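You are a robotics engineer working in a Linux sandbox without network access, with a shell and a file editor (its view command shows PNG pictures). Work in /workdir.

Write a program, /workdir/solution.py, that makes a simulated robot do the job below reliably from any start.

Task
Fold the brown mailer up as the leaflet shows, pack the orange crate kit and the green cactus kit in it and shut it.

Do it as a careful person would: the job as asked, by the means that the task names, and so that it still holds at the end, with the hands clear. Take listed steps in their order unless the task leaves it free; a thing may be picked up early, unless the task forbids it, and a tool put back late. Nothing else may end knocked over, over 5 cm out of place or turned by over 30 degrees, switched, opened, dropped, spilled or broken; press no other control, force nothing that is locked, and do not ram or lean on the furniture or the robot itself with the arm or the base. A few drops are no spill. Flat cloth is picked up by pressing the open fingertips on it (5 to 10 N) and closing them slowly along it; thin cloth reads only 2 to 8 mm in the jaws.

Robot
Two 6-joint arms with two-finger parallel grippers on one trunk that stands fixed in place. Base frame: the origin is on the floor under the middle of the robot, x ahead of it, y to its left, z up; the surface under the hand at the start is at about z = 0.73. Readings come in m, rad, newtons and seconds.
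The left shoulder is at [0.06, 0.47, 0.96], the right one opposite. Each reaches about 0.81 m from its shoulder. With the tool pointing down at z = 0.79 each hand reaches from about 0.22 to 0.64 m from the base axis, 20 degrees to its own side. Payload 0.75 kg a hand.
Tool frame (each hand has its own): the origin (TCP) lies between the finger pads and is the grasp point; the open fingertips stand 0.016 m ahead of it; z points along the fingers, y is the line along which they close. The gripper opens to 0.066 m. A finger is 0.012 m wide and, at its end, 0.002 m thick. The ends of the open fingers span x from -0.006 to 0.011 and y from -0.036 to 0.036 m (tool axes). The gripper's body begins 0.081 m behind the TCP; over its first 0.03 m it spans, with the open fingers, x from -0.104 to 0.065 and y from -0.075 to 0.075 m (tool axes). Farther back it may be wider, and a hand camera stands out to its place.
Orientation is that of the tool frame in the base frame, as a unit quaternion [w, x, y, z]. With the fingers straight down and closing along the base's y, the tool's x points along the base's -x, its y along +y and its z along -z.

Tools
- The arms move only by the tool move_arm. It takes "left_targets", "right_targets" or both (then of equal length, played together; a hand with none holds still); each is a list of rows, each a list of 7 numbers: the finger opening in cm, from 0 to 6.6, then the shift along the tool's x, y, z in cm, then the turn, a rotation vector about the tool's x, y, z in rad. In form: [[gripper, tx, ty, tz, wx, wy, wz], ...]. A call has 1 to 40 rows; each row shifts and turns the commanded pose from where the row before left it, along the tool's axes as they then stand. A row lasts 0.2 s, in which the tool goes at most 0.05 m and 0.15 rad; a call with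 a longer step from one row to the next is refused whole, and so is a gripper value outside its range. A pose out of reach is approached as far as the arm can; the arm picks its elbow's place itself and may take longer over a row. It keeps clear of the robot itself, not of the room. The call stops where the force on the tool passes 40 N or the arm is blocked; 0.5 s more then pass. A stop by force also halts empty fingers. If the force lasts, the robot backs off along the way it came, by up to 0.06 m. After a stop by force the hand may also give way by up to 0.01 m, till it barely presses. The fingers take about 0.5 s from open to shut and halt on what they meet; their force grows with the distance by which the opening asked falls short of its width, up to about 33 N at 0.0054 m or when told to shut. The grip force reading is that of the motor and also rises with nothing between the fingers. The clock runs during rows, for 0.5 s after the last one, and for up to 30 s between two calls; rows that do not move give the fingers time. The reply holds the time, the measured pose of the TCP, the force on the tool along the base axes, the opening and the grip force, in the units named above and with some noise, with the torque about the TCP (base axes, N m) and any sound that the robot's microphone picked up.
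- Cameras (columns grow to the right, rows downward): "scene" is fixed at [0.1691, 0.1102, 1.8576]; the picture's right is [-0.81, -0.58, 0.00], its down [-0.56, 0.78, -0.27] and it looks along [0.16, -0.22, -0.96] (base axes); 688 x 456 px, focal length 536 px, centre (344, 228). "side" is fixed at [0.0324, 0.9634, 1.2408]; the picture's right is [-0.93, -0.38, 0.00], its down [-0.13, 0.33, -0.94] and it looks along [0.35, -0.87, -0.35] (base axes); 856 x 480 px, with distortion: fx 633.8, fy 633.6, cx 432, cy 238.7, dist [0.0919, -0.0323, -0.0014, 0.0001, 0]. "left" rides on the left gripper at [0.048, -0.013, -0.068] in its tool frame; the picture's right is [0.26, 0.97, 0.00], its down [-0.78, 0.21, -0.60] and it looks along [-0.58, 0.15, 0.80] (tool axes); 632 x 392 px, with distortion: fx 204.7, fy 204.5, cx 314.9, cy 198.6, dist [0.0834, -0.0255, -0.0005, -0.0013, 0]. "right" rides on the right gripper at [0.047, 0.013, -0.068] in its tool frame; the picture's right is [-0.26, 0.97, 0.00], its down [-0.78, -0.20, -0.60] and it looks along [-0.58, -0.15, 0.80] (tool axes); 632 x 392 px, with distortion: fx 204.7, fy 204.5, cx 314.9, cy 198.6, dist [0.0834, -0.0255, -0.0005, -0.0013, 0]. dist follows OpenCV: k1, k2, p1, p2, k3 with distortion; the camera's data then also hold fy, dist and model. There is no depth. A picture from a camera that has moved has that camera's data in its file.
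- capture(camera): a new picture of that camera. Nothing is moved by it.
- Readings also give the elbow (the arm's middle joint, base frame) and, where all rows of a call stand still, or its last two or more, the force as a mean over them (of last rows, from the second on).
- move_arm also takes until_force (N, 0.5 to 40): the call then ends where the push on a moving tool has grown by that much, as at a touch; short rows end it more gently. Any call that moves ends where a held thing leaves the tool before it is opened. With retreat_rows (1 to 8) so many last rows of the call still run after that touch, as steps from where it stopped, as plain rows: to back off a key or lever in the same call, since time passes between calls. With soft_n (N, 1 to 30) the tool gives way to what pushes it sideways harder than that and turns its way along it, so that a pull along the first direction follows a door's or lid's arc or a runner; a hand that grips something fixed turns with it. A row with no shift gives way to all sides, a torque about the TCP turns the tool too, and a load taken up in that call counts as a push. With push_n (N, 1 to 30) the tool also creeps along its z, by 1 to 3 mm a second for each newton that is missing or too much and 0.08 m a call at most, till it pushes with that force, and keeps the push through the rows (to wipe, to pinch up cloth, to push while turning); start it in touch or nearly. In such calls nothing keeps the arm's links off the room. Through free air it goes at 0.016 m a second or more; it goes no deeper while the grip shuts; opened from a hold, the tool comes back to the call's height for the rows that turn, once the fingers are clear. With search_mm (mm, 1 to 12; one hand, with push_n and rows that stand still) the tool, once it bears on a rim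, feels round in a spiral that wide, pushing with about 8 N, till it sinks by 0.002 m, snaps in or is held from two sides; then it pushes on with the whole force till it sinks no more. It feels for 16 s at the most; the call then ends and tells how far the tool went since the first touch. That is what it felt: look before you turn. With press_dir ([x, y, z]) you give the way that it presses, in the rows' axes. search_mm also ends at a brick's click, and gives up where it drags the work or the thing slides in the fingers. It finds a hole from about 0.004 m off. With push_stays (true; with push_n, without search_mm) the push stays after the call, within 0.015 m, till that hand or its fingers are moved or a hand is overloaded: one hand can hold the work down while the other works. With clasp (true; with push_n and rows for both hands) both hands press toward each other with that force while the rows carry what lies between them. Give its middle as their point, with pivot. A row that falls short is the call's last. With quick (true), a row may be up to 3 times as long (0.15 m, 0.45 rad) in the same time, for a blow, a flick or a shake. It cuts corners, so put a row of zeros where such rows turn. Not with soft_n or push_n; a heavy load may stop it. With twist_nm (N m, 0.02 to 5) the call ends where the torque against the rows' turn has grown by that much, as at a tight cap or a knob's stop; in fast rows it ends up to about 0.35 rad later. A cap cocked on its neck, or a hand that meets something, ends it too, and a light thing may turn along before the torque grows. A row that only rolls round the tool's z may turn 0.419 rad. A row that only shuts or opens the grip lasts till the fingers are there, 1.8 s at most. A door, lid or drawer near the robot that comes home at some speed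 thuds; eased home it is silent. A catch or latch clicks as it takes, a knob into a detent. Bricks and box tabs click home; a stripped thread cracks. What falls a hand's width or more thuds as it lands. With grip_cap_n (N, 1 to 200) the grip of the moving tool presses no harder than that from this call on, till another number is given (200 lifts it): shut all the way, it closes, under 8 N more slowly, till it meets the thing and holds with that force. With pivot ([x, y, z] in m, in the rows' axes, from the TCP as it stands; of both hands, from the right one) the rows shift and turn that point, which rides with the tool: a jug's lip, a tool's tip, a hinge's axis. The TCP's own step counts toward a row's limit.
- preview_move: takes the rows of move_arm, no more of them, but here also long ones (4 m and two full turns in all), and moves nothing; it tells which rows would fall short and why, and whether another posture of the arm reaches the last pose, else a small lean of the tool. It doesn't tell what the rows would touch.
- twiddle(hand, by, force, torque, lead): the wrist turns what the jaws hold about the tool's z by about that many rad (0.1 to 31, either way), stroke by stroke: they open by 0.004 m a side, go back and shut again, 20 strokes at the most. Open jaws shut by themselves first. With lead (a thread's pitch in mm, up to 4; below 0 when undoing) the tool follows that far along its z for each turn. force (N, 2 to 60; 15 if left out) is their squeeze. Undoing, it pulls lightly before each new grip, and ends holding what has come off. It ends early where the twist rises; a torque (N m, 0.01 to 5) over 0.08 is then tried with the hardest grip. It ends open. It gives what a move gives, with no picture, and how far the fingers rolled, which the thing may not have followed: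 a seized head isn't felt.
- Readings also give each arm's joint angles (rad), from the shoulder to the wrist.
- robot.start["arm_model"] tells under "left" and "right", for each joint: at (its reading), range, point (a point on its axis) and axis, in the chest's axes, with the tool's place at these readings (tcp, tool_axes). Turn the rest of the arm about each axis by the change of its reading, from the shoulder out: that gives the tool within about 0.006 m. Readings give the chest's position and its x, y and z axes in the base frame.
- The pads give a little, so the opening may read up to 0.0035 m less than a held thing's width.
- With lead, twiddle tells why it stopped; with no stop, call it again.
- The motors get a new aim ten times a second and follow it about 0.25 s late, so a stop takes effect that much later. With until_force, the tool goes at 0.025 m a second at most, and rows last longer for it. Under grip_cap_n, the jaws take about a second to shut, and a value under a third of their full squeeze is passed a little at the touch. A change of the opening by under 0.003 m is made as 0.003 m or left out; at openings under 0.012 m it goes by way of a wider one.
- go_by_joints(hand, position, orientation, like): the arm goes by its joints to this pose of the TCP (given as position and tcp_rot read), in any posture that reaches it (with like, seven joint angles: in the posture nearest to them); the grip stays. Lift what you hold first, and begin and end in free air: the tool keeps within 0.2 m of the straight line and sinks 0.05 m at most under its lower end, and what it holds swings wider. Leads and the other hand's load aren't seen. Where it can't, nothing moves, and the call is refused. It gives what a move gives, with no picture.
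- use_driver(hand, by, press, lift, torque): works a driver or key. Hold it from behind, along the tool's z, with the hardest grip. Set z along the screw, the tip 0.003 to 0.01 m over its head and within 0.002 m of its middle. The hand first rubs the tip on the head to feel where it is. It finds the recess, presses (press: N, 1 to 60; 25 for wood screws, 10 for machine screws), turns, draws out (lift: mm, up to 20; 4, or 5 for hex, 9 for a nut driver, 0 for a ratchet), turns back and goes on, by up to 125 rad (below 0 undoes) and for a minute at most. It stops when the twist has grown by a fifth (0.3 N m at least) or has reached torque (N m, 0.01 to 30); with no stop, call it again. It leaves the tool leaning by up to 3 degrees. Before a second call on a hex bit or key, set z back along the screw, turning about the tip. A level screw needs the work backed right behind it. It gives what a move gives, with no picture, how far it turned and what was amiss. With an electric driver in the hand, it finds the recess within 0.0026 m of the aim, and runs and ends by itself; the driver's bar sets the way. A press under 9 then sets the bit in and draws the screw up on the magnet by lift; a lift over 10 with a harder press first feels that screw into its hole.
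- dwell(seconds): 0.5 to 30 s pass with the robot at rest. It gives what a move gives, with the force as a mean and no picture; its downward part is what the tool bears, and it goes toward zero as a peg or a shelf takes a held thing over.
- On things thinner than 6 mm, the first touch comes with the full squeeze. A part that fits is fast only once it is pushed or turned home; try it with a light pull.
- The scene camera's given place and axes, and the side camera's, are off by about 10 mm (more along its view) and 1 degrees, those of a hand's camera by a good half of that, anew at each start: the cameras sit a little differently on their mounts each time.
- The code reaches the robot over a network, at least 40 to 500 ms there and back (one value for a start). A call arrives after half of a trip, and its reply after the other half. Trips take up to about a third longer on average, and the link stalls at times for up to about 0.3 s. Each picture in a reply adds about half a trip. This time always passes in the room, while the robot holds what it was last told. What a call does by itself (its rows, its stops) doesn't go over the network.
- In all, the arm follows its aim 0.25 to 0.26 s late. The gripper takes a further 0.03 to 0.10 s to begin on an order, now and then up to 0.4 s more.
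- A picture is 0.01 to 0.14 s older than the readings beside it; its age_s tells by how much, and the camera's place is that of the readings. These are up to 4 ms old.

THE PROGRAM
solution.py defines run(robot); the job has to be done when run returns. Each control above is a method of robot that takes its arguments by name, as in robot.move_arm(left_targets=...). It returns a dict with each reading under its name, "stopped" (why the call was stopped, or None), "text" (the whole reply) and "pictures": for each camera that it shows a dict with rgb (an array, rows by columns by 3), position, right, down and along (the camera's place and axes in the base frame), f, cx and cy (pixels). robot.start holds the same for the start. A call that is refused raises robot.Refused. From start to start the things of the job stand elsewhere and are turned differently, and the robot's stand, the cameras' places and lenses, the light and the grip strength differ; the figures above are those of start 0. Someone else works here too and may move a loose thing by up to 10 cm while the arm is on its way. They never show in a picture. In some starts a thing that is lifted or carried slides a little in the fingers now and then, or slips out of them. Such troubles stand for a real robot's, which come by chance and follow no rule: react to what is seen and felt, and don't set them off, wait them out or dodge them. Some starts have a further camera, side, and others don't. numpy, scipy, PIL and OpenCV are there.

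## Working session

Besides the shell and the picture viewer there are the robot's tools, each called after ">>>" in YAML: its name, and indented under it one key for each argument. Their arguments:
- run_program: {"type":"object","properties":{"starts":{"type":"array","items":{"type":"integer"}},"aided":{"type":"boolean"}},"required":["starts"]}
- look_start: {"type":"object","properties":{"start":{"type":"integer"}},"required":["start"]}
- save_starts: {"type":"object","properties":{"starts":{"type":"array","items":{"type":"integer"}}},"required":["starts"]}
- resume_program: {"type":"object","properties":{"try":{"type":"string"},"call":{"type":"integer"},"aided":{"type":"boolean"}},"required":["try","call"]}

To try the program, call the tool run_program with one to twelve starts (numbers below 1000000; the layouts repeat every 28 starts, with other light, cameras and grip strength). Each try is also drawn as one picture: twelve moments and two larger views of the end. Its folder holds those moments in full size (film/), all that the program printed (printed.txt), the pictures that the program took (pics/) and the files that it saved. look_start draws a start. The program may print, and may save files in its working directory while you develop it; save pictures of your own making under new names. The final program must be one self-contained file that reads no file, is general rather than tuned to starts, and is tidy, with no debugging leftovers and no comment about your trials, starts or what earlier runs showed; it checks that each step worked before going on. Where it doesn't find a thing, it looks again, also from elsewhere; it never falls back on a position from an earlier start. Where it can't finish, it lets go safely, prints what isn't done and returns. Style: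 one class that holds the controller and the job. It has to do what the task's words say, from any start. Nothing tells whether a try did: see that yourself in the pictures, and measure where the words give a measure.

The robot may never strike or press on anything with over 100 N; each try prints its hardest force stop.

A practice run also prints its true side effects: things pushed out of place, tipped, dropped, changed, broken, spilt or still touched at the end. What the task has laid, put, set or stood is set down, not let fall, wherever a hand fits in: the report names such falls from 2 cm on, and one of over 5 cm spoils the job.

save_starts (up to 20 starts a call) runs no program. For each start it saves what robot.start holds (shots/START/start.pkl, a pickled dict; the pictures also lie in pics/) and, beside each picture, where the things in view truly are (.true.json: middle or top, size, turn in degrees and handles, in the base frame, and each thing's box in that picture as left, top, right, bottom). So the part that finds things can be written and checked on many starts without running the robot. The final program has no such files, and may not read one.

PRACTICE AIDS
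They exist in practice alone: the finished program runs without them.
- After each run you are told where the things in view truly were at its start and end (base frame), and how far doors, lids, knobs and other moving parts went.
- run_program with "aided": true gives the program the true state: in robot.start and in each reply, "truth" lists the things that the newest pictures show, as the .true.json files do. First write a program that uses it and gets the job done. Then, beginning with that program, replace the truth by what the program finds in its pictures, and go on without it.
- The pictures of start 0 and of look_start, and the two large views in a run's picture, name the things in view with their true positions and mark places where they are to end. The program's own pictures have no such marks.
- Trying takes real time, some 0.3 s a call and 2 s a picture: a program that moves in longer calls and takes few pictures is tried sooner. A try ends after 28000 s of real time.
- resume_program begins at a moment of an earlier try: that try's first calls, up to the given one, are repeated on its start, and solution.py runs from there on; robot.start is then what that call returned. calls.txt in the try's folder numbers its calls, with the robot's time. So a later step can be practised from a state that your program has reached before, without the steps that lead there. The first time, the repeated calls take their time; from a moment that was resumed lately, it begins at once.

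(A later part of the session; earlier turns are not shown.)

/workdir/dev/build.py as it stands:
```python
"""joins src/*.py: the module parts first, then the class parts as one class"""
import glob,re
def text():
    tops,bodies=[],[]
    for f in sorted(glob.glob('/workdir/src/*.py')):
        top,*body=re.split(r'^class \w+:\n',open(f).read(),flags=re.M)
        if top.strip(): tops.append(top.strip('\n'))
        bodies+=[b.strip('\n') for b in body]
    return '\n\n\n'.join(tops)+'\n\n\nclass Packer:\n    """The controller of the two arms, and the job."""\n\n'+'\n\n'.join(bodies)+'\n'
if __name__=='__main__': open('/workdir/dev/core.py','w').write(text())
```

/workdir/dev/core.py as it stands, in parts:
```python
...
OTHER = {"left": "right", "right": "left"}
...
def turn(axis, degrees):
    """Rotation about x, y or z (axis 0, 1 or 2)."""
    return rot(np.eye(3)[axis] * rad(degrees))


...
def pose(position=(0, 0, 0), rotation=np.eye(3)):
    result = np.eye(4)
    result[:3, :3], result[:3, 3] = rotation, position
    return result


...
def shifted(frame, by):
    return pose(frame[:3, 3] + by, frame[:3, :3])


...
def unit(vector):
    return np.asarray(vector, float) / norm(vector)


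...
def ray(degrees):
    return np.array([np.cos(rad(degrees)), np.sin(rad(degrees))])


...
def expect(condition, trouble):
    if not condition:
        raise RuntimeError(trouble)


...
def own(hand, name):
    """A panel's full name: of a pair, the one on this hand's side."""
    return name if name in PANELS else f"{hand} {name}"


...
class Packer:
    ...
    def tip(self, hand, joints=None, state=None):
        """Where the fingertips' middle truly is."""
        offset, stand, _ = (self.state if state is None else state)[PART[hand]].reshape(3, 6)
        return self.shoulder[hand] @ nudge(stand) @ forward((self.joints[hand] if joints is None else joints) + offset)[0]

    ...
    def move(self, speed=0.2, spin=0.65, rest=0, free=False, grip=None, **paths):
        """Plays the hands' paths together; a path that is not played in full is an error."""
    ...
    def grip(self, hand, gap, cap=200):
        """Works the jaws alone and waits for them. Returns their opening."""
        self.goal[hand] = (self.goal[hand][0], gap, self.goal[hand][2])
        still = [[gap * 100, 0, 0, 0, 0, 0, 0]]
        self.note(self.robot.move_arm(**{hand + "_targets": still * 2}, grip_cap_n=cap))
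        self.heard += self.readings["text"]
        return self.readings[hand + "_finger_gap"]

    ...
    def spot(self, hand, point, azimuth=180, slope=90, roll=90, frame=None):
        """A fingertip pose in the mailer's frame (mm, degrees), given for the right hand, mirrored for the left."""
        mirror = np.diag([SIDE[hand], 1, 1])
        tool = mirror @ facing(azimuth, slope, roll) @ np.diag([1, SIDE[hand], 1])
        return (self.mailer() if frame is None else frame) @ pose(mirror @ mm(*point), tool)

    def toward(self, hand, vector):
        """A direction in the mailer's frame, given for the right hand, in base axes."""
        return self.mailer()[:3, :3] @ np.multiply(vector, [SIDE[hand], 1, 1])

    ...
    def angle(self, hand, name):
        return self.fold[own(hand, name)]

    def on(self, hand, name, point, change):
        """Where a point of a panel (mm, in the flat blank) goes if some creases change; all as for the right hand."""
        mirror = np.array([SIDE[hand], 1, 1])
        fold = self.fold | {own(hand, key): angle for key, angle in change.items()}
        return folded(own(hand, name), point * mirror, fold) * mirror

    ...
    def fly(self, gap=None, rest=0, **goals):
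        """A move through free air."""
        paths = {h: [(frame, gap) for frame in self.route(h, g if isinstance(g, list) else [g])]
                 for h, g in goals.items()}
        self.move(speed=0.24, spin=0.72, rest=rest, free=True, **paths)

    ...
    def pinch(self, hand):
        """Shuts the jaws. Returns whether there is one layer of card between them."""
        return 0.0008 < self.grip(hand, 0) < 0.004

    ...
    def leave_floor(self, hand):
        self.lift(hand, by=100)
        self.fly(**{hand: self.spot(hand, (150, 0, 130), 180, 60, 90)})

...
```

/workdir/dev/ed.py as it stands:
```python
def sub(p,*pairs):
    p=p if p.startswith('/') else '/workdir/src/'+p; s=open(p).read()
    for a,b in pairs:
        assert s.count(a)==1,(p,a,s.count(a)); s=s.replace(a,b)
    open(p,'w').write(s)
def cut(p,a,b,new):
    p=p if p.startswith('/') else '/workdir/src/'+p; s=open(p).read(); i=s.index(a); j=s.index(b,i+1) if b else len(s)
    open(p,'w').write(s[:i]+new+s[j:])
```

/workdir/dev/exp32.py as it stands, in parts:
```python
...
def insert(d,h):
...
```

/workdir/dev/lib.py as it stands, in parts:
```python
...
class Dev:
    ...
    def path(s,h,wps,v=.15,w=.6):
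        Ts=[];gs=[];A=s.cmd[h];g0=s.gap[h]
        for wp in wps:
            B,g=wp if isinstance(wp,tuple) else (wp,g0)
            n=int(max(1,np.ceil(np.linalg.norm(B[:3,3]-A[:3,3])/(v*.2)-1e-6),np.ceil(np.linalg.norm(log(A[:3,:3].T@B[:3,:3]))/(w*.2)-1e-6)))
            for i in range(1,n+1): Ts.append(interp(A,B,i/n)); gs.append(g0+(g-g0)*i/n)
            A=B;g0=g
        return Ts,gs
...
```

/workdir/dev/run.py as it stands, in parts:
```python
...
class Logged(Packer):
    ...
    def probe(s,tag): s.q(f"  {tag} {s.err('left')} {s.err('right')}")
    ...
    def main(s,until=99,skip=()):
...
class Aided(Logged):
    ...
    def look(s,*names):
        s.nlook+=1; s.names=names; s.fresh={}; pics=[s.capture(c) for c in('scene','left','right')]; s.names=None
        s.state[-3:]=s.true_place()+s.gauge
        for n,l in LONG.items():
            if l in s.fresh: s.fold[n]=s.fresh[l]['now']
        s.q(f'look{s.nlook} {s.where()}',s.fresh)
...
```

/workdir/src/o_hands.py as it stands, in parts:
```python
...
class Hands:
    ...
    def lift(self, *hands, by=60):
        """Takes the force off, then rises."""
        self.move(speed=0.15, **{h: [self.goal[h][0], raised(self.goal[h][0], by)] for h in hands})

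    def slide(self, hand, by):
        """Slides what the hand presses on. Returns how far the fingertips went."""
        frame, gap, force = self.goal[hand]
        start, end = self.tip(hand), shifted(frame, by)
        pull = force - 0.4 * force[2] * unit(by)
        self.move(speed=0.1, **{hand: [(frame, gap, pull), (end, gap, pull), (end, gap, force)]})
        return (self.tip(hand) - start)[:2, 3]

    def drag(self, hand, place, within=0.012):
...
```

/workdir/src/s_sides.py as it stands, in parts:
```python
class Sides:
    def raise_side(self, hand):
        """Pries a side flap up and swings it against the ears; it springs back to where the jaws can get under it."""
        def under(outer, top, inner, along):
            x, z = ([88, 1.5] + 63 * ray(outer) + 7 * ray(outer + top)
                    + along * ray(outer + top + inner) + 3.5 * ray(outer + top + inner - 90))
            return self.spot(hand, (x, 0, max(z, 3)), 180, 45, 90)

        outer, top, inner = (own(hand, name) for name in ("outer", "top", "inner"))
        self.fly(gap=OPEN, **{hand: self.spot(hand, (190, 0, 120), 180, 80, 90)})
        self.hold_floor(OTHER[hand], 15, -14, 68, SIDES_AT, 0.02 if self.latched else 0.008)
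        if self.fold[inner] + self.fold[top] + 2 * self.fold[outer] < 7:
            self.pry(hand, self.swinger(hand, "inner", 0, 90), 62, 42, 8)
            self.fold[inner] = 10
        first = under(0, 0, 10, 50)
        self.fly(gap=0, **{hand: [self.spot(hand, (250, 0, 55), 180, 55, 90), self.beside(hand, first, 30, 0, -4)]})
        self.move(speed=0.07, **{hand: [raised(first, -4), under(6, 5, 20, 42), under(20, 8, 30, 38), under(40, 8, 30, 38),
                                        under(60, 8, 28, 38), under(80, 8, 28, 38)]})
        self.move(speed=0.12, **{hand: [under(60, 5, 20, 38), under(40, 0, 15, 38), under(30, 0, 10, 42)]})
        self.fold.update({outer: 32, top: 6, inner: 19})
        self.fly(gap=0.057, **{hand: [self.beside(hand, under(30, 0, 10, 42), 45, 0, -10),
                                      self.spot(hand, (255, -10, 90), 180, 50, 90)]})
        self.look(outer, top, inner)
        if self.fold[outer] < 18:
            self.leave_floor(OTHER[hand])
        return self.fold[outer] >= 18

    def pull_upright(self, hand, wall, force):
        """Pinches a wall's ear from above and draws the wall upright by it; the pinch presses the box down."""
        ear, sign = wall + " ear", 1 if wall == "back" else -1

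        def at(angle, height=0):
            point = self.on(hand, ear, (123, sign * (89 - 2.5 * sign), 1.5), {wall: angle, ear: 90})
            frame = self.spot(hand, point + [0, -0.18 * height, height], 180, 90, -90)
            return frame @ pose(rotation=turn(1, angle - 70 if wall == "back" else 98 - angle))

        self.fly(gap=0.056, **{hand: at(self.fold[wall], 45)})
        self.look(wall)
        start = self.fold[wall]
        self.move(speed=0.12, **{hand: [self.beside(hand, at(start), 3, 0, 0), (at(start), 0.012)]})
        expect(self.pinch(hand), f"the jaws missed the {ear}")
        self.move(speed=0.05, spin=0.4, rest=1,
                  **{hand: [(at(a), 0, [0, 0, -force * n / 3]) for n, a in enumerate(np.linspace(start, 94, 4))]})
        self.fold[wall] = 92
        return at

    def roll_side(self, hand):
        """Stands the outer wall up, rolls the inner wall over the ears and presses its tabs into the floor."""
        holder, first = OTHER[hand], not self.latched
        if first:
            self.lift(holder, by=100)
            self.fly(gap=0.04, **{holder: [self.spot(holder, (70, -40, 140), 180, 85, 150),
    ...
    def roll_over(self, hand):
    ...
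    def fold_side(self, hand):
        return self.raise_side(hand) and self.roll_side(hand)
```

```bash
cd /workdir && cat dev/exp20.py dev/exp21.py | cut -c1-360; for r in 058 059 060; do echo $r; grep -v "^ *$" runs/${r}_start49/log.txt 2>/dev/null| cut -c1-150 | tail -32 | sed -E 's/(lfe|lbe|rfe|rbe|rw|L)=-?[0-9]+ ?//g' | head -34; done | head -70
```

```text
from exp19 import *
def tipkey(d,h,phi,t,i,s,F=(0,0)):
    p=chain(phi,t,i,s)+2*e2(phi+t+i-90)
    return d.spot(h,(p[0],0,max(p[1],3)),180,45,90),0,d.toward(h,[F[0],0,F[1]])
def raise_side(d,h,holder):
    o=HANDS[h=='left']; d.sync()
    for n in('top','inner','outer'): d.fold[own(h,n)]=0
    d.fly(gap=OPEN,**{h:d.spot(h,(190,0,120),180,80,90),o:[d.spot(o,(120,0,130),180,60,90),d.spot(o,(holder[0]+5,holder[1],110),*holder[2:])]})
    hold2(d,o,d.spot(o,(*holder[:2],3),*holder[2:]),gap=.026); d.sync()
    d.pry(h,o,d.swinger(h,'inner',0,90),62,42,8); d.q('released'); k=lambda *a:tipkey(d,h,*a)
    T=k(0,0,10,50)[0]
    d.fly(gap=0,**{h:[d.spot(h,(250,0,45),180,55,90),shifted(T,d.toward(h,mm(30,0,-4)))]})
    steps(d,[shifted(T,d.toward(h,mm(0,0,-4))),k(6,5,20,42),k(20,8,30,38),k(40,8,30,38),k(60,8,28,38),k(80,8,28,38)],3,hand=h,tag='up')
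    d.move(speed=.12,**{h:[k(60,5,20,38),k(40,0,15,38),k(30,0,10,42)]}); d.q('raised'); d.mark(h+'raised')
def crease(d,h,r=64):
    d.sync(); d.readfold(own(h,'outer')); p=d.fold[own(h,'outer')]; d.fold[own(h,'outer')]=0
    def k(phi,sl,g,back=0,push=0):
        m=np.array([88,1.5])+63*e2(phi)+(r-63+back)*e2(sl)
        return d.spot(h,(m[0],-5,m[1]),180,sl,90),g/1000,d.toward(h,-push*np.insert(e2(phi),1,0))
    d.fly(gap=.06,**{h:[d.spot(h,(225,-5,95),180,50,90),k(p,p+18,60,85)[0]]}); d.move(speed=.1,**{h:[k(p,p+16,56,40),k(p,p+10,40)]}); d.q('in '+d.err(h))
    d.move(**{h:k(p,p+8,14)}); d.grip(h,0); d.q('pinched '+G(d,h)+d.err(h)); d.pic(h)
    steps(d,[k(p,p+20,0,0,3),k(p-3,p+30,0,0,4),k(33,80,0,0,4),k(28,83,0,0,2)],1,hand=h,tag='twist',spin=.5)
    d.move(**{h:k(30,62,0)}); d.grip(h,.04); d.q('opened'); d.fly(**{h:k(30,62,40,85)[0]}); d.q('creased'); d.mark(h+'creased')
def curl(d,h):
    d.sync(); d.readfold(own(h,'outer')); p=d.fold[own(h,'outer')]; d.fold[own(h,'outer')]=0; k=lambda *a:tipkey(d,h,*a)
    T=k(p,15,5,30)[0]
    d.fly(gap=0,**{h:[d.spot(h,(230,0,90),180,48,90),shifted(T,d.toward(h,mm(25,0,-12)))]})
    steps(d,[k(p,20,8,30),k(p+10,42,15,28,(-1.5,0)),k(32,70,20,27,(-2,-.5)),k(18,100,20,26,(-2,-2)),k(8,125,20,24,(-1.5,-3)),k(2,145,18,22,(-1,-5)),k(0,155,15,20,(0,-8))],1,hand=h,tag='curl')
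    d.move(speed=.05,**{h:[k(5,120,10,24),k(10,90,5,28)]}); d.move(speed=.1,**{h:[k(12,50,0,30),shifted(k(12,45,0,30)[0],d.toward(h,mm(30,0,0)))]}); d.q('curled'); d.mark(h+'curled')
def roll2(d,h,rock=False):
    d.sync(); d.readfold(own(h,'top'),own(h,'outer')); p0=d.fold[own(h,'outer')]; d.fold[own(h,'top')]=0; k=lambda *a:okey(d,h,*a)
    T=k(p0,44,6)[0]
    d.fly(gap=.057,**{h:[shifted(T,d.toward(h,mm(85,0,10))),shifted(T,d.toward(h,mm(60,0,3)))]}); d.move(speed=.08,**{h:shifted(T,d.toward(h,mm(12,0,-3)))}); d.q('near')
    steps(d,[k(p0,44,6),k(p0+10,44,8,1),k(40,44,10,1.5),k(55,46,12,1.5),k(70,50,13,1.5),k(82,54,14,2),k(91,57,16,2.5)],4,hand=h,tag='up'); d.mark(h+'up')
    J=lambda z,sl,g,Fz=0,Fx=-1:jaw(d,h,(89.5,z),sl,g,(Fx,Fz))
    steps(d,[J(43,64,50,-1.5),J(38,70,44,-2),J(33,76,36,-2),J(30,82,27,-2),J(28,87,20,-2,0),J(28,90,15,-2,0)],2,hand=h,tag='in',speed=.04); d.mark(h+'in')
    T=J(28,90,10)[0]; d.heard=''
    for n in range(3):
        d.move(**{h:(T,.015,[0,0,-3])}); d.grip(h,0); fine(d,h,'shut')
        if n: 
            for a in (8,0): d.move(rest=1,**{h:(T@pose(rotation=turn(0,a*SIDE[h])),0,[0,0,-8])}); fine(d,h,f'rock{a}')
        d.move(**{h:T}); d.grip(h,.025); fine(d,h,'opened')
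        if 'click' in d.heard: break
    d.mark(h+'latched')
def side2(d):
    free(d); raise_side(d,'left',(15,-14,180,68,180)); crease(d,'left'); curl(d,'left'); roll2(d,'left')
from exp20 import *
def tamp(d,h):
    d.sync(); T=d.goal[h][0]
    d.move(speed=.1,**{h:shifted(T,mm(0,0,55))}); d.grip(h,0); fine(d,h,'above')
    k=lambda z,F=0:(d.spot(h,(84.5,-5,z),180,88,0+90),0,[0,0,-F])
    d.fly(**{h:k(80)[0]})
    for F in (0,4,8,14,20):
        d.move(speed=.04,rest=2,**{h:k(66,F)}); fine(d,h,f'F{F} '+d.err(h))
        if 'click' in d.heard: break
    d.move(speed=.1,**{h:k(90)}); fine(d,h,'up'); d.mark('tamped')
058
238 443s twist l e[-1.7 -4.7  5.9] r[-0.8 -0.4 -0.2] F[-8.9 12.5  8.1] g2.2 | 0.412 -0.048 0.731 -96.0 0 bw=87 fw=87 liw=11 low=36 lwt=4
240 445s opened | 0.412 -0.048 0.731 -96.0 0 bw=87 fw=87 liw=14 low=30 lwt=17 riw=97 row=90 rwt=82
241 446s creased | 0.412 -0.048 0.731 -96.0 0 bw=87 fw=87 liw=14 low=30 lwt=17 riw=97 row=90 rwt=82
CHECKPOINT leftcreased call 241 clock 446.3
243 449s curl l e[ 1.7 -1.3  2.5] r[-0.7 -0.4 -0.2] F[ 1.3  0.8 -4.5] g0.0 | 0.412 -0.048 0.731 -96.0 0 bw=87 fw=88 liw=16 low=30 lwt=17
244 450s curl l e[-3.3 -5.7  3.1] r[-0.9 -0.5 -0.6] F[ 0.3  1.8 -5.8] g0.0 | 0.412 -0.048 0.731 -96.0 0 bw=87 fw=87 liw=23 low=48 lwt=24
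245 451s curl l e[-3.4 -6.   5.5] r[-0.7 -0.4 -0.9] F[-6.6  6.9  2.8] g0.0 | 0.412 -0.048 0.731 -96.0 0 bw=87 fw=87 liw=23 low=57 lwt=24
246 452s curl l e[-2.3 -8.4 15.2] r[-1.7 -0.6 -0.7] F[-13.2  13.6  18.7] g0.0 | 0.412 -0.048 0.731 -96.0 0 bw=87 fw=87 liw=19 low=62 lwt
247 454s curl l e[-2.4 -3.4 -0.4] r[-0.1 -0.2 -0.2] F[-5.   6.1  5.5] g0.0 | 0.412 -0.048 0.731 -96.0 0 bw=87 fw=87 liw=18 low=50 lwt=17
248 454s curl l e[-2.9 -1.9 -3.9] r[ 0.3 -0.1 -0.3] F[-4.2  4.9  5.4] g0.0 | 0.412 -0.048 0.731 -96.0 0 bw=87 fw=88 liw=18 low=45 lwt=17
249 455s curl l e[-0.5  1.6 -6.7] r[ 0.5 -0.5 -0.4] F[-5.3  4.6  7.9] g0.0 | 0.412 -0.048 0.731 -96.0 0 bw=87 fw=88 liw=20 low=38 lwt=23
251 459s curled | 0.412 -0.048 0.731 -96.0 0 bw=87 fw=88 liw=18 low=32 lwt=18 lid=-8 riw=97 row=90 rwt=82
CHECKPOINT leftcurled call 251 clock 458.6
253 462s near | 0.412 -0.048 0.731 -96.0 0 bw=87 fw=88 liw=22 low=69 lwt=24 riw=97 row=90 rwt=82
254 463s up l e[-1.3 -4.2  5. ] r[-1.2 -0.4 -0.4] F[-0.3  2.2 -6.5] g57.0 | 0.412 -0.048 0.731 -96.0 0 bw=88 fw=88 liw=21 low=89 lwt=22 
255 465s up l e[-1.4  0.5  5.1] r[-0.4  0.1 -0.4] F[-7.  15.4  6.9] g57.5 | 0.412 -0.048 0.731 -96.0 0 bw=88 fw=88 liw=34 low=90 lwt=38 
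CHECKPOINT leftup call 255 clock 464.7
256 466s in l e[ 0.7 -0.4  3.6] r[-0.5 -0.2 -0.1] F[-5.4 10.1  5.4] g44.0 | 0.413 -0.049 0.731 -96.0 0 bw=88 fw=88 liw=42 low=90 lwt=69 
257 468s in l e[ 0.9 -1.   4.8] r[-0.1 -0.4 -0.2] F[-4.3 10.   7.2] g26.0 | 0.413 -0.049 0.731 -96.0 0 bw=88 fw=88 liw=48 low=90 lwt=99 
258 470s in l e[ 0.2 -3.8  7.8] r[-0.7 -0.4  0.3] F[-7.5 11.4 10.5] g19.3 | 0.413 -0.049 0.731 -96.0 0 bw=88 fw=88 liw=61 low=90 lwt=99 
CHECKPOINT leftin call 258 clock 469.6
260 472s shut g18.1 f33.0 [89.1, 96.6, 65.0] | 0.413 -0.049 0.731 -96.0 0 bw=88 fw=88 liw=65 low=89 lwt=97 riw=97 row=90 r
262 474s opened g25.1 f1.0 [89.0, 96.4, 62.3] | 0.413 -0.049 0.731 -96.0 0 bw=88 fw=88 liw=62 low=89 lwt=96 riw=97 row=90 
264 477s shut g16.9 f32.9 [89.0, 90.0, 74.1] | 0.413 -0.048 0.731 -96.0 0 bw=88 fw=88 liw=74 low=89 lwt=90 riw=97 row=90 r
265 478s rock8 g18.5 f32.7 [90.4, 84.2, 80.4] | 0.413 -0.048 0.731 -96.0 0 bw=88 fw=88 liw=80 low=90 lwt=84 riw=97 row=90 
266 480s rock0 g8.3 f25.0 [90.0, 70.3, 109.7] | 0.413 -0.048 0.731 -96.0 0 bw=87 fw=88 liw=110 low=90 lwt=70 riw=97 row=90
268 482s opened g25.3 f0.0 [89.8, 69.4, 109.1] | 0.413 -0.048 0.731 -96.0 0 bw=88 fw=88 liw=109 low=90 lwt=69 riw=97 row=9
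270 485s shut g8.3 f33.0 [90.2, 69.0, 111.0] | 0.413 -0.048 0.731 -96.0 0 bw=88 fw=88 liw=111 low=90 lwt=69 riw=97 row=90 
271 486s rock8 g9.7 f32.8 [90.4, 77.7, 102.6] | 0.413 -0.048 0.731 -96.0 0 bw=88 fw=88 liw=103 low=90 lwt=78 riw=97 row=90
272 487s rock0 g8.3 f33.1 [89.9, 75.1, 105.1] | 0.413 -0.048 0.731 -96.0 0 bw=88 fw=88 liw=105 low=90 lwt=75 riw=97 row=90
274 489s opened g25.3 f0.0 [89.7, 75.6, 103.6] | 0.413 -0.048 0.731 -96.0 0 bw=88 fw=88 liw=104 low=90 lwt=76 riw=97 row=9
CHECKPOINT leftlatched call 274 clock 489.4
059
276 492s above g0.0 f23.5 [89.7, 76.2, 103.0] | 0.413 -0.048 0.731 -96.0 0 bw=88 fw=88 liw=103 low=90 lwt=76 riw=97 row=90
278 495s F0 l e[-0.1  2.1 -0.1] r[0.2 0.1 0.3] F[-6.8  9.   4. ] g0.0 f23.6 [89.7, 76.7, 102.4] | 0.413 -0.048 0.731 -96.0 0 bw=87 fw=88 
   TEXT heard: click, click
279 496s F4 l e[ 0.   1.9 -0.4] r[0.  0.1 0.3] F[-7.9  9.7  8.6] g0.0 f24.1 [89.9, 80.6, 98.7] | 0.413 -0.048 0.731 -96.0 0 bw=87 fw=89 
280 498s up g0.0 f23.9 [89.6, 80.6, 98.7] | 0.413 -0.048 0.731 -96.0 0 bw=87 fw=89 liw=99 low=90 lwt=81 riw=97 row=90 rwt=82
CHECKPOINT tamped call 280 clock 497.8
060
282 501s dragged | 0.358 -0.019 0.731 -96.0 0 bw=89 fw=88 liw=98 low=90 lwt=81 lid=-8 riw=97 rlw=-5 row=90 rwt=82
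orange crate kit [0.517, 0.199, 0.738] -74.0 0
287 514s gripped 0.0494 l e[-1.8 -1.5 -1.8] r[-0.3  0.5 -0. ] F[-6.9  6.3  2.3] | 0.362 -0.02 0.731 -95.0 0 liw=98 low=90 lwt=81 riw=97 rlw=-5 
290 523s down l e[-1.4 -3.3  7.3] r[-0.1 -0.9 -0.5] F[-5.7 11.2  6.7] | 0.37 -0.024 0.731 -95.0 0 bw=90 fw=89 liw=98 low=90 lwt=81 lid=-8 riw=9
292 526s packed | 0.369 -0.023 0.731 -96.0 0 bw=90 fw=89 liw=98 low=90 lwt=81 lid=-8 riw=97 rlw=-5 row=90 rwt=82 tf=-1
green cactus kit [0.346, 0.296, 0.739] -103.0 0
295 533s gripped 0.0444 l e[ 2.9 -9.1 -3.2] r[-2.4 -0.7 -0.3] F[-3.1  2.   2.6] | 0.369 -0.023 0.731 -96.0 0 low=90 lid=-8 riw=97 rlw=-5 row=90
298 541s down l e[-1.  -4.1  6. ] r[-0.2 -0.5 -0.3] F[-5.8 11.1  9.8] | 0.372 -0.026 0.731 -95.0 0 bw=90 fw=89 liw=98 low=90 lwt=81 lid=-8 riw=
300 544s packed | 0.371 -0.023 0.731 -96.0 0 bw=90 fw=89 liw=98 low=90 lwt=81 lid=-8 riw=97 rlw=-5 rwt=82 tf=-1
orange crate kit [0.358, -0.049, 0.741] 173.0 0
green cactus kit [0.368, 0.006, 0.742] 172.0 0
CHECKPOINT packed call 302 clock 545.5
304 551s at r e[-0.7  1.3  1.2] r[ 0.1 -0.   0.5] F[-6.5 -3.5  2.7] | 0.371 -0.023 0.731 -96.0 0 bw=90 liw=98 low=90 lwt=81 lid=-8 riw=97 rlw=-
306 553s pinched g1.8 f33.0 r e[0.2 1.8 0.5] r[ 0.2 -0.   0.3] F[-3.2 -3.3  2.8] | 0.371 -0.023 0.732 -96.0 0 bw=90 liw=98 low=90 lwt=81 lid=-8
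307 555s  r e[-1.6  1.9  1.8] r[0.6 0.3 0.6] F[5.2 2.8 0.8] g2.0 | 0.395 -0.025 0.732 -96.0 0 bw=90 liw=98 low=90 lwt=81 lid=4 riw=97 rlw=-5 ro
308 558s  r e[-0.6  2.   1. ] r[0.8 0.5 0.3] F[2.  0.5 4. ] g2.0 | 0.418 -0.027 0.733 -96.0 1 bw=91 fw=89 low=90 lwt=81 lid=12 riw=97 rlw=-5 ro
309 560s  r e[-2.1  2.2  1.4] r[0.6 0.5 0.5] F[-4.9 -3.1  5.3] g2.0 | 0.42 -0.028 0.734 -96.0 2 bw=91 fw=89 low=90 lwt=81 lid=12 riw=97 rlw=-5 
310 562s  r e[ 1.8 -0.2 -0.4] r[ 0.4 -0.4 -0.1] F[-0.4 -0.4 -0.4] g1.8 | 0.41 -0.029 0.731 -96.0 0 bw=91 fw=89 low=90 lwt=81 lid=7 riw=97 rlw=-
312 565s tucked | 0.409 -0.029 0.731 -97.0 0 bw=91 liw=98 low=90 lwt=81 lid=2 riw=97 rlw=-5 row=90 rwt=82 tf=41
CHECKPOINT tucked call 313 clock 568.6
315 575s pinched g1.8 f33.4 g1.8 f33.4  | 0.409 -0.029 0.732 -97.0 0 bw=91 liw=98 low=90 lwt=81 lid=1 riw=97 rlw=-6 row=90 rwt=82 tf=41
316 577s  l e[-2.   1.4 -1.1] r[ 0.1  0.4 -0.3] F[-5.   7.6 -0.8] g1.8 | 0.409 -0.029 0.732 -97.0 0 bw=91 liw=98 llw=55 low=90 lwt=81 lid=1 riw
317 580s  l e[-2.5  0.  -1.4] r[ 0.2  0.2 -0.6] F[-6.   9.5  0. ] g1.8 | 0.409 -0.029 0.732 -97.0 0 bw=91 liw=98 llw=99 low=90 lwt=81 lid=1 riw
318 582s  l e[-0.1  0.4 -0.9] r[0.1 0.1 0.3] F[ 5.6 -7.5 -3.2] g1.8 | 0.41 -0.028 0.732 -98.0 0 bw=91 liw=98 llw=52 low=90 lwt=81 lid=1 riw=97 
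319 585s  r e[-2.1  1.1  0.8] r[0.2 0.  0.5] F[-5.4 -6.7  0.9] g1.8 | 0.409 -0.028 0.732 -99.0 1 bw=91 liw=98 llw=53 low=90 lwt=81 lid=1 riw=97
320 588s  r e[-1.   0.1  0.6] r[ 0.2 -0.   0.4] F[-4.1 -8.5  0.9] g1.8 | 0.409 -0.027 0.732 -99.0 0 bw=91 liw=98 llw=53 low=90 lwt=81 lid=1 riw
321 590s  r e[-0.5  2.6  0.7] r[ 0.6 -0.2  0.1] F[ 6.2  7.9 -3.4] g1.8 | 0.409 -0.026 0.732 -98.0 0 bw=91 liw=98 llw=53 low=90 lwt=81 lid=1 riw
323 594s winged | 0.41 -0.027 0.731 -98.0 0 fw=90 liw=98 llw=50 low=90 lwt=81 lid=1 riw=97 rlw=48 row=90 rwt=82 tf=41
CHECKPOINT winged call 323 clock 593.6
```

```bash
cd /workdir
python3 - <<'E'
import sys; sys.path.insert(0,'dev')
from ed import *
sub('s_sides.py',('''        self.look(outer, top, inner)
        if self.fold[outer] < 18:
            self.leave_floor(OTHER[hand])
        return self.fold[outer] >= 18
''','''        self.look(outer, top, inner)
        expect(self.fold[outer] >= 18, "the side flap did not come up")

    def curl_side(self, hand):
        """Clamps the inner wall and the narrow top strip as one, and bends the crease that they hang on."""
        def at(outer, slope, back=0, gap=0, push=0):
            x, z = [88, 1.5] + 63 * ray(outer) + (back - 1) * ray(slope)
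            frame = self.spot(hand, (x, -12, z), 180, slope, 90) @ pose(rotation=turn(1, -8))
            return frame, gap / 1000, self.toward(hand, -push * np.insert(ray(outer), 1, 0))

        start = self.angle(hand, "outer")
        slope = max(start + 8, 42)
        self.move(speed=0.1, **{hand: [at(start, slope + 10, 85, 60), at(start, slope + 8, 40, 56),
                                       at(start, slope + 2, 0, 40), at(start, slope, 0, 14)]})
        self.probe("astride")
        expect(self.pinch(hand), "the jaws missed the side flap")
        self.probe("pinched")
        self.move(spin=0.5, **{hand: [at(start - 3, slope + 15, push=2), at(24, 76, push=3)]})
        self.probe("twist")
        self.move(spin=0.5, rest=2, **{hand: [at(14, 88, push=3), at(8, 96, push=2)]})
        self.probe("twist")
        self.move(**{hand: at(24, 70)})
        self.grip(hand, 0.04)
        self.fold.update({own(hand, "outer"): 25, own(hand, "top"): 42, own(hand, "inner"): 12})
        self.move(**{hand: at(24, 72, 80, 50)})
        self.fly(gap=0.057, **{hand: self.spot(hand, (235, -10, 100), 180, 50, 90)})
        self.look(*(own(hand, name) for name in ("outer", "top", "inner")))
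        expect(self.angle(hand, "top") + self.angle(hand, "inner") > 35, "the side flap did not curl")
'''),('''        return self.raise_side(hand) and self.roll_side(hand)''','''        self.raise_side(hand)
        self.curl_side(hand)
        return self.roll_side(hand)'''))
E
dev/DRY 21 5 12 2>&1 | grep -A30 "== 21: 10"
cat > solution.py <<'E'
import sys; sys.path.insert(0,'/workdir/dev')
from run import *
class X(Aided):
    def attempt(s,what,step,*a):
        if not step(*a): raise RuntimeError('check failed')
def run(robot):
    X(robot).main()
E
cat > dev/LG <<'E'
#!/bin/bash
# LG run start [grep -v pattern] : compact log
f=$(ls -d /workdir/runs/$(printf %03d $((10#$1)))_start$2)/log.txt
sed -E 's/fold_side>//; s/ [0-9]+s / /; s/:[0-9]+ \|/ |/' $f | grep -v "  ear" | sed -E "s/ ($3)=-?[0-9]+//g" | cut -c1-${W:-150}
E
chmod +x dev/LG
```

```text
== 21: 10 fold the left ears 38s
121 fold_side:1295>curl_side:1173 r 10 r.cam/ri=8
122 fold_side:1295>curl_side:1178 r 7 r.cam/ri=6
140 roll_side:1222>roll_over:1259 r 6 r.d405/rw=8
141 roll_side:1222>roll_over:1261 r 3 HANDS 17 cmd 23
142 roll_side:1222>roll_over:1265 r 1 HANDS 20 cmd 26
143 roll_side:1222>roll_over:1267 r 1 HANDS 20 cmd 26
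144 roll_side:1222>roll_over:1269 r 1 HANDS 20 cmd 24
145 roll_side:1222>roll_over:1265 r 1 HANDS 20 cmd 26
146 roll_side:1222>roll_over:1267 r 1 HANDS 20 cmd 28
147 roll_side:1222>roll_over:1269 r 1 HANDS 20 cmd 24
148 roll_side:1222>roll_over:1274 r 3 HANDS 20 cmd 25 
== 21: 11 fold the right side wall 86s
159 hold_floor:1094>hold:698 r 2 r.rail/lid=-1 r.rail/tuck=7 r.rail/rw=0
160 hold_floor:1094>hold:701 r 6 r.rail/lid=-1 r.rail/rw=-1
163 raise_side:1151>pry:751 lr 3 r.rail/lid=-1 r.rail/rw=-1
164 raise_side:1151>pry:752 lr 7 r.rail/lid=-1 r.rail/rw=-1
165 raise_side:1151>pry:753 lr 3 r.rail/lid=-1 r.rail/rw=-1
170 fold_side:1295>curl_side:1173 l 10 l.cam/li=8
171 fold_side:1295>curl_side:1178 l 7 l.cam/li=6
172 fold_side:1295>curl_side:1180 l 5 l.d405/lw=-1
173 fold_side:1295>curl_side:1182 l 4 l.d405/lw=-0
178 roll_side:1222>roll_over:1255 l 8 l.d405/lw=8
179 roll_side:1222>roll_over:1259 l 6 l.d405/lw=8
180 roll_side:1222>roll_over:1261 l 3 HANDS 12 cmd 32
181 roll_side:1222>roll_over:1265 l 1 HANDS 13 cmd 32
182 roll_side:1222>roll_over:1267 l 1 HANDS 13 cmd 32
183 roll_side:1222>roll_over:1269 l 1 HANDS 13 cmd 35
184 roll_side:1222>roll_over:1265 l 1 HANDS 13 cmd 32
185 roll_side:1222>roll_over:1267 l 1 HANDS 13 cmd 29
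186 roll_side:1222>roll_over:1269 l 1 HANDS 13 cmd 35
```

```bash
cd /workdir && python3 - <<'E'
import sys; sys.path.insert(0,'dev')
from ed import *
sub('s_sides.py',("(x, -12, z), 180, slope, 90) @ pose(rotation=turn(1, -8))","(x, -18, z), 180, slope, 90) @ pose(rotation=turn(1, -12))"))
E
dev/DRY 21 5 12 2>&1 | grep curl
```

```text
122 fold_side:1295>curl_side:1178 r 7 right SING q5=0.20..0.52 JUMP 0.56
124 fold_side:1295>curl_side:1182 r 4 right SING q5=0.22..0.58
172 fold_side:1295>curl_side:1180 l 5 l.d405/lw=-1
173 fold_side:1295>curl_side:1182 l 4 l.d405/lw=0
```

>>> resume_program:
  try: "085_start133"
  call: 270
  aided: true

```text
start 133: the program ran to its end; ended at 584 s after 90 calls; force stops 0; side effects: none; picture: runs/086_start133/film.png
truly, at the start (base frame, m): brown mailer middle [0.297, -0.045, 0.731], turned -93.0 degrees; orange crate kit middle [0.491, 0.193, 0.738], turned -96.0 degrees; brown mailer inside top [0.301, -0.046, 0.733], turned -93.0 degrees; green cactus kit middle [0.346, 0.296, 0.739], turned -103.0 degrees; brown mailer left inner wall middle [0.308, 0.143, 0.731], turned to 0.0 degrees (shut 90.0, open 0.0); brown mailer left wall top middle [0.306, 0.109, 0.731], turned to 0.0 degrees (shut 90.0, open 0.0); brown mailer left outer wall middle [0.304, 0.074, 0.731], turned to -0.0 degrees (shut 90.0, open 0.0); pink-potted cactus middle [0.43, 0.365, 0.753], turned -81.0 degrees; brown mailer left back ear middle [0.39, 0.059, 0.731], turned to 0.0 degrees (shut 90.0, open 0.0); blue-potted cactus middle [0.49, 0.365, 0.745], turned -63.0 degrees; brown mailer left lid wing middle [0.477, 0.044, 0.731], turned to 0.0 degrees (shut 90.0, open 0.0); brown mailer left front ear middle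 [0.217, 0.07, 0.731], turned to -0.0 degrees (shut 90.0, open 0.0); red-potted cactus middle [0.43, 0.425, 0.745], turned -90.0 degrees; brown mailer front wall middle [0.209, -0.04, 0.731], turned to 0.0 degrees (shut 90.0, open 0.0); white-potted cactus middle [0.55, 0.365, 0.749], turned -45.0 degrees; brown mailer right outer wall middle [0.29, -0.165, 0.731], turned to -0.0 degrees (shut 90.0, open 0.0)
truly, at the end (base frame, m): brown mailer middle [0.399, -0.01, 0.731], turned -101.0 degrees; orange crate kit middle [0.345, 0.414, 0.738], turned 45.0 degrees; brown mailer inside top [0.403, -0.011, 0.733], turned -101.0 degrees; green cactus kit middle [0.346, 0.296, 0.739], turned -103.0 degrees; brown mailer right inner wall middle [0.371, -0.153, 0.785], turned to -11.3 degrees (shut 90.0, open 0.0); brown mailer right lid wing middle [0.477, -0.127, 0.842], turned to -2.9 degrees (shut 90.0, open 0.0); brown mailer left lid wing middle [0.514, 0.07, 0.842], turned to 0.2 degrees (shut 90.0, open 0.0); brown mailer right wall top middle [0.371, -0.155, 0.751], turned to 89.8 degrees (shut 90.0, open 0.0); brown mailer left front ear middle [0.379, 0.086, 0.765], turned to 76.6 degrees (shut 90.0, open 0.0); brown mailer left inner wall middle [0.435, 0.176, 0.732], turned to -0.0 degrees (shut 90.0, open 0.0); brown mailer left wall top middle [0.428, 0.142, 0.732], turned to -0.0 degrees (shut 90.0, open 0.0); brown mailer left back ear middle [0.457, 0.07, 0.768], turned to 79.3 degrees (shut 90.0, open 0.0); brown mailer right back ear middle [0.423, -0.106, 0.768], turned to 78.7 degrees (shut 90.0, open 0.0); brown mailer right front ear middle [0.345, -0.092, 0.765], turned to 75.4 degrees (shut 90.0, open 0.0); brown mailer right outer wall middle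 [0.376, -0.127, 0.739], turned to 14.6 degrees (shut 90.0, open 0.0); brown mailer left outer wall middle [0.422, 0.108, 0.732], turned to 0.0 degrees (shut 90.0, open 0.0)
truly, parts that move: brown mailer left inner wall turns from 90 (shut) to 0 (open) degrees: 0 at the start, 0 to 0 on the way, -0 at the end; brown mailer left wall top turns from 90 (shut) to 0 (open) degrees: 0 at the start, -0.1 to 0.1 on the way, -0 at the end; brown mailer left outer wall turns from 90 (shut) to 0 (open) degrees: -0 at the start, -0 to 0.8 on the way, 0 at the end; brown mailer left back ear turns from 90 (shut) to 0 (open) degrees: 0 at the start, -1.1 to 153.8 on the way, 79.3 at the end; brown mailer left lid wing turns from 90 (shut) to 0 (open) degrees: 0 at the start, 0 to 0.3 on the way, 0.2 at the end; brown mailer left front ear turns from 90 (shut) to 0 (open) degrees: -0 at the start, -5.6 to 150.5 on the way, 76.6 at the end; brown mailer front wall turns from 90 (shut) to 0 (open) degrees: 0 at the start, 0 to 92.4 on the way, 80.8 at the end; brown mailer right outer wall turns from 90 (shut) to 0 (open) degrees: -0 at the start, -0.2 to 74.6 on the way, 14.6 at the end
```

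```bash
cd /workdir && dev/LG 86 133 'lfe|lbe|rw|L' | tail -n +6
```

```text
297 look36 raise_side | 409,-13,-97 F=73 B=64 ro=34 rt=4 ri=17 rfe=75 rbe=79
298   astride le-13,14,2 g25.5 re-1,2,-0 g14.1 | 409,-13,-97 F=73 B=64 ro=34 rt=4 ri=17 rfe=75 rbe=79
299   pinched le-13,14,2 g25.5 re-1,2,-0 g2.3 | 409,-13,-97 F=73 B=64 ro=35 rt=5 ri=8 rfe=75 rbe=79
300   twist le-13,14,2 g25.5 re-2,4,3 g2.7 | 409,-13,-97 F=73 B=64 ro=26 rt=50 ri=4 rfe=75 rbe=79
301   twist le-13,14,2 g25.5 re-1,4,2 g2.3 | 409,-13,-97 F=73 B=64 ro=7 rt=89 ri=4 rfe=75 rbe=79
308 look37 curl_side | 409,-13,-97 F=73 B=64 ro=22 rt=46 ri=12 rfe=75 rbe=79
314 look38 roll_side>pull_upright | 409,-15,-97 F=73 B=64 ro=22 rt=45 ri=12 rfe=75
324 look39 roll_side>pull_upright | 407,-15,-97 F=81 B=64 ro=13 rt=45 ri=12
330   up le-18,11,3 g1.9 re-4,15,17 g56.6 | 417,6,-98 B=88 ro=67 rt=83 ri=-20 rfe=82 rbe=87
331   in le-24,14,2 g2.3 re5,10,2 g36.9 | 418,16,-100 B=89 ro=14 rt=136 ri=-10 rfe=81 rbe=79
   STOPPED roll_side>roll_over:1261 stopped in row 3 (right hand): the held thing left the tool; the commanded pose is now the
333   in le-25,15,2 g1.9 re0,13,10 g12.5 | 419,16,-101 B=90 rt=153 ri=-27 rfe=67 rbe=79
336   shut le-25,15,2 g1.9 re-1,13,12 g12.5 | 418,16,-101 B=90 rt=151 ri=-26 rfe=67 rbe=79
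338   opened le-13,7,1 g1.9 re0,12,13 g25.1 | 411,3,-99 B=90 ro=11 rt=138 ri=-5 rfe=84 rbe=88
341   shut le-14,7,1 g1.9 re4,11,8 g14.1 | 411,4,-99 B=90 rt=152 ri=-17 rfe=75 rbe=79
343   opened le-14,6,1 g1.9 re5,11,11 g24.7 | 411,4,-99 B=90 rt=138 ri=-8 rfe=75 rbe=83
347   tamp 4 le-6,0,1 g1.9 re5,1,-8 g0.0 | 404,-4,-99 B=90 ro=15 rt=90 ri=-11 rfe=75 rbe=81
348   tamp 8 le-6,0,1 g1.9 re7,-1,-12 g0.0 | 404,-4,-99 B=90 ro=15 rt=90 ri=-11 rfe=75 rbe=81
349   tamp 14 le-6,0,1 g1.9 re12,-4,-19 g0.0 | 404,-4,-99 B=91 ro=15 rt=90 ri=-11 rfe=75 rbe=81
350   tamp 20 le-6,0,1 g1.9 re19,-7,-29 g0.0 | 404,-5,-99 B=91 ro=15 rt=90 ri=-11 rfe=75 rbe=81
360 look40 roll_side | 399,-10,-101 ro=15 rt=90 ri=-11 rfe=75 rbe=79
GAVE UP check failed
```

```bash
cd /workdir && grep -n -A4 "^def okey" dev/exp*.py | cut -c1-260; python3 - <<'E'
import sys; sys.path.insert(0,'dev')
from ed import *
sub('o_hands.py',('''        pull = force - 0.4 * force[2] * unit(by)
        self.move(speed=0.1, **{hand: [(frame, gap, pull), (end, gap, pull), (end, gap, force)]})
        return (self.tip(hand) - start)[:2, 3]
''','''        pull = force - 0.2 * force[2] * unit(by)
        self.move(speed=0.1, **{hand: [(frame, gap, pull), (end, gap, pull), (end, gap, force)]})
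        went = (self.tip(hand) - start)[:2, 3]
        self.move(**{hand: (shifted(frame, np.r_[went, 0]), gap, force)})
        return went
'''))
sub('s_sides.py',("(x, -18, z), 180, slope, 90) @ pose(rotation=turn(1, -12))","(x, -18, z), 180, slope, 90) @ pose(rotation=turn(1, min(9 - slope / 4, 0)))"))
E
python3 dev/build.py
cat > solution.py <<'E'
import sys; sys.path.insert(0,'/workdir/dev')
from run import *
class X(Aided):
    def attempt(s,what,step,*a):
        if not step(*a): raise RuntimeError('check failed')
    def steps(s):
        for i,st in enumerate(Aided.steps(s)):
            if i==11:
                yield 'prep',s.prep
                yield 'roll',s.roll
    def prep(s):
        h='right'; holder='left'
        s.raise_side(h); s.curl_side(h)
        s.lift(holder, by=100)
        s.fly(gap=0.04, **{holder: [s.spot(holder, (70, -40, 140), 180, 85, 150), s.spot(holder, (90, -40, 140), 180, 90, 0)]})
        at = s.pull_upright(holder, "front", 3)
        s.move(speed=0.02, spin=0.2, **{holder: at(87)}); s.grip(holder, 0.04); s.move(speed=0.1, **{holder: at(87, 45)}); s.fold["front"] = 83
        s.pull_upright(holder, "back", 10); s.look(); return True
    def roll(s):
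        m=s.move
        def mv(**k):
            p=k.pop('right',None)
            if p is None: return m(**k)
            for key in (p if isinstance(p,list) else [p]): m(**k,right=key); s.look(); s.probe('')
        s.move=mv; s.roll_over('right')
    def resume(s): Aided.resume(s); s.step={11:0}.get(s.step,s.step)
    def tamp(s,h): raise ValueError
def run(robot):
    X(robot).main()
E
```

```text
dev/exp18.py:2:def okey(d,h,phi,sl,over,push=0):
dev/exp18.py-3-    R=np.array([88,1.5])+63*e2(phi)+1.5*e2(phi-90); B=R-over*e2(max(sl,phi)); B[1]=max(B[1],1.5)
dev/exp18.py-4-    return jaw(d,h,B,sl,57,push*e2(phi+90))
dev/exp18.py-5-def tilt(d,h):
dev/exp18.py-6-    d.sync(); d.readfold(own(h,'top'),own(h,'outer')); p0=d.fold[own(h,'outer')]; d.fold[own(h,'top')]=0; k=lambda *a:okey(d,h,*a)
```

>>> resume_program:
  try: "085_start133"
  call: 270
  aided: true

```text
start 133: the program ran to its end; ended at 571 s after 111 calls; force stops 1, the hardest at 40 N; side effects: mailer left back ear is still touched; mailer right inner is still touched; picture: runs/087_start133/film.png
truly, at the start (base frame, m): brown mailer middle [0.297, -0.045, 0.731], turned -93.0 degrees; orange crate kit middle [0.491, 0.193, 0.738], turned -96.0 degrees; brown mailer inside top [0.301, -0.046, 0.733], turned -93.0 degrees; green cactus kit middle [0.346, 0.296, 0.739], turned -103.0 degrees; brown mailer left inner wall middle [0.308, 0.143, 0.731], turned to 0.0 degrees (shut 90.0, open 0.0); brown mailer left wall top middle [0.306, 0.109, 0.731], turned to 0.0 degrees (shut 90.0, open 0.0); brown mailer left outer wall middle [0.304, 0.074, 0.731], turned to -0.0 degrees (shut 90.0, open 0.0); pink-potted cactus middle [0.43, 0.365, 0.753], turned -81.0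 degrees; brown mailer left back ear middle [0.39, 0.059, 0.731], turned to 0.0 degrees (shut 90.0, open 0.0); blue-potted cactus middle [0.49, 0.365, 0.745], turned -63.0 degrees; brown mailer left lid wing middle [0.477, 0.044, 0.731], turned to 0.0 degrees (shut 90.0, open 0.0); brown mailer left front ear middle [0.217, 0.07, 0.731], turned to -0.0 degrees (shut 90.0, open 0.0); red-potted cactus middle [0.43, 0.425, 0.745], turned -90.0 degrees; brown mailer front wall middle [0.209, -0.04, 0.731], turned to 0.0 degrees (shut 90.0, open 0.0); white-potted cactus middle [0.55, 0.365, 0.749], turned -45.0 degrees; brown mailer right outer wall middle [0.29, -0.165, 0.731], turned to -0.0 degrees (shut 90.0, open 0.0)
truly, at the end (base frame, m): brown mailer middle [0.396, -0.001, 0.731], turned -99.0 degrees; orange crate kit middle [0.345, 0.414, 0.738], turned 45.0 degrees; brown mailer inside top [0.4, -0.001, 0.733], turned -99.0 degrees; green cactus kit middle [0.346, 0.296, 0.739], turned -103.0 degrees; brown mailer right inner wall middle [0.387, -0.054, 0.809], turned to -16.1 degrees (shut 90.0, open 0.0); brown mailer left back ear middle [0.441, 0.076, 0.762], turned to 95.0 degrees (shut 90.0, open 0.0); brown mailer right wall top middle [0.382, -0.084, 0.795], turned to 80.2 degrees (shut 90.0, open 0.0); brown mailer left front ear middle [0.372, 0.095, 0.766], turned to 77.4 degrees (shut 90.0, open 0.0); brown mailer left outer wall middle [0.416, 0.118, 0.732], turned to 0.2 degrees (shut 90.0, open 0.0); brown mailer right outer wall middle [0.382, -0.088, 0.763], turned to 89.8 degrees (shut 90.0, open 0.0); brown mailer right front ear middle [0.344, -0.072, 0.766], turned to 104.0 degrees (shut 90.0, open 0.0); brown mailer right back ear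 middle [0.413, -0.09, 0.762], turned to 89.5 degrees (shut 90.0, open 0.0); brown mailer right lid wing middle [0.444, -0.11, 0.849], turned to -2.9 degrees (shut 90.0, open 0.0); brown mailer left wall top middle [0.421, 0.152, 0.732], turned to -0.1 degrees (shut 90.0, open 0.0); brown mailer lid middle [0.459, -0.011, 0.849], turned to -7.2 degrees (shut 90.0, open 0.0); brown mailer back wall middle [0.452, -0.01, 0.763], turned to 89.9 degrees (shut 90.0, open 0.0)
truly, parts that move: brown mailer left inner wall turns from 90 (shut) to 0 (open) degrees: 0 at the start, 0 to 0 on the way, -0 at the end; brown mailer left wall top turns from 90 (shut) to 0 (open) degrees: 0 at the start, -0.1 to 0 on the way, -0.1 at the end; brown mailer left outer wall turns from 90 (shut) to 0 (open) degrees: -0 at the start, -0 to 0.5 on the way, 0.2 at the end; brown mailer left back ear turns from 90 (shut) to 0 (open) degrees: 0 at the start, 0 to 95.3 on the way, 95 at the end; brown mailer left lid wing turns from 90 (shut) to 0 (open) degrees: 0 at the start, 0 to 0.3 on the way, 0.2 at the end; brown mailer left front ear turns from 90 (shut) to 0 (open) degrees: -0 at the start, -0 to 89.6 on the way, 77.4 at the end; brown mailer front wall turns from 90 (shut) to 0 (open) degrees: 0 at the start, 0 to 92.4 on the way, 80.8 at the end; brown mailer right outer wall turns from 90 (shut) to 0 (open) degrees: -0 at the start, -0 to 91 on the way, 89.8 at the end
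```

```bash
cd /workdir && dev/LG 87 133 'lfe|lbe|rw|L' | grep -A40 "== 1 " | grep -v "look[0-9]* roll_over" | head -22; dev/LG 87 133 x | grep -o "look[0-9]*" | tr '\n' ' '
```

```text
== 1 roll (call 332, 532s, real cpu 2s)
336    le-3,2,1 g1.9 re-4,1,1 g57.4 | 387,-22,-97 F=81 B=92 rt=42 ri=12
340    le-3,2,1 g1.9 re-4,-0,0 g57.4 | 387,-22,-97 F=81 B=92 rt=42 ri=12
344    le-3,1,1 g1.9 re-4,3,3 g57.4 | 387,-22,-97 F=81 B=92 rt=42 ri=12 rfe=74
348    le-3,1,1 g1.9 re0,3,1 g57.4 | 387,-22,-97 F=81 B=92 rt=43 ri=13 rfe=74 rbe=78
352    le-4,2,1 g1.9 re8,5,-3 g57.8 | 387,-20,-97 F=81 B=92 rt=53 ri=13 rfe=74 rbe=78
356    le-9,6,3 g1.9 re9,4,-6 g58.1 | 389,-13,-97 B=90 ro=20 rt=79 ri=13 rfe=74 rbe=80
360    le-14,9,3 g1.9 re8,6,-4 g58.1 | 392,-8,-98 B=89 ro=31 rt=77 ri=6 rfe=74 rbe=83
364    le-19,12,3 g1.9 re4,6,3 g58.1 | 395,-2,-99 B=89 ro=44 rt=74 rfe=75 rbe=85
368    le-19,12,3 g1.9 re-3,11,13 g56.2 | 395,-2,-99 B=89 ro=61 rt=74 ri=-11 rfe=80 rbe=87
372    le-20,12,3 g1.9 re-6,12,19 g56.2 | 395,-2,-99 B=90 ro=72 rt=72 ri=-17 rfe=84 rbe=88
372   up le-20,12,3 g1.9 re-6,12,19 g56.2 | 395,-2,-99 B=90 ro=72 rt=72 ri=-17 rfe=84 rbe=88
376    le-20,12,3 g1.9 re-11,9,29 g53.6 | 395,-2,-99 B=90 ro=91 rt=71 ri=-31 rfe=103 rbe=109
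380    le-20,12,3 g1.9 re-15,9,34 g52.8 | 395,-2,-99 B=90 ro=91 rt=85 ri=-41 rfe=109 rbe=109
   STOPPED roll_over:1261 stopped in row 2 (right hand): the force on the tool passed its limit at 40 N (the reading
GAVE UP stopped in row 2 (right hand): the force on the tool passed its limit at 40 N (the readings are from after the stop); the commanded pose is no
look33 look34 look35 look36 look37 look38 look39 look40 look41 look42 look43 look44 look45 look46 look47 look48 look49 look50 look51 look52 
```

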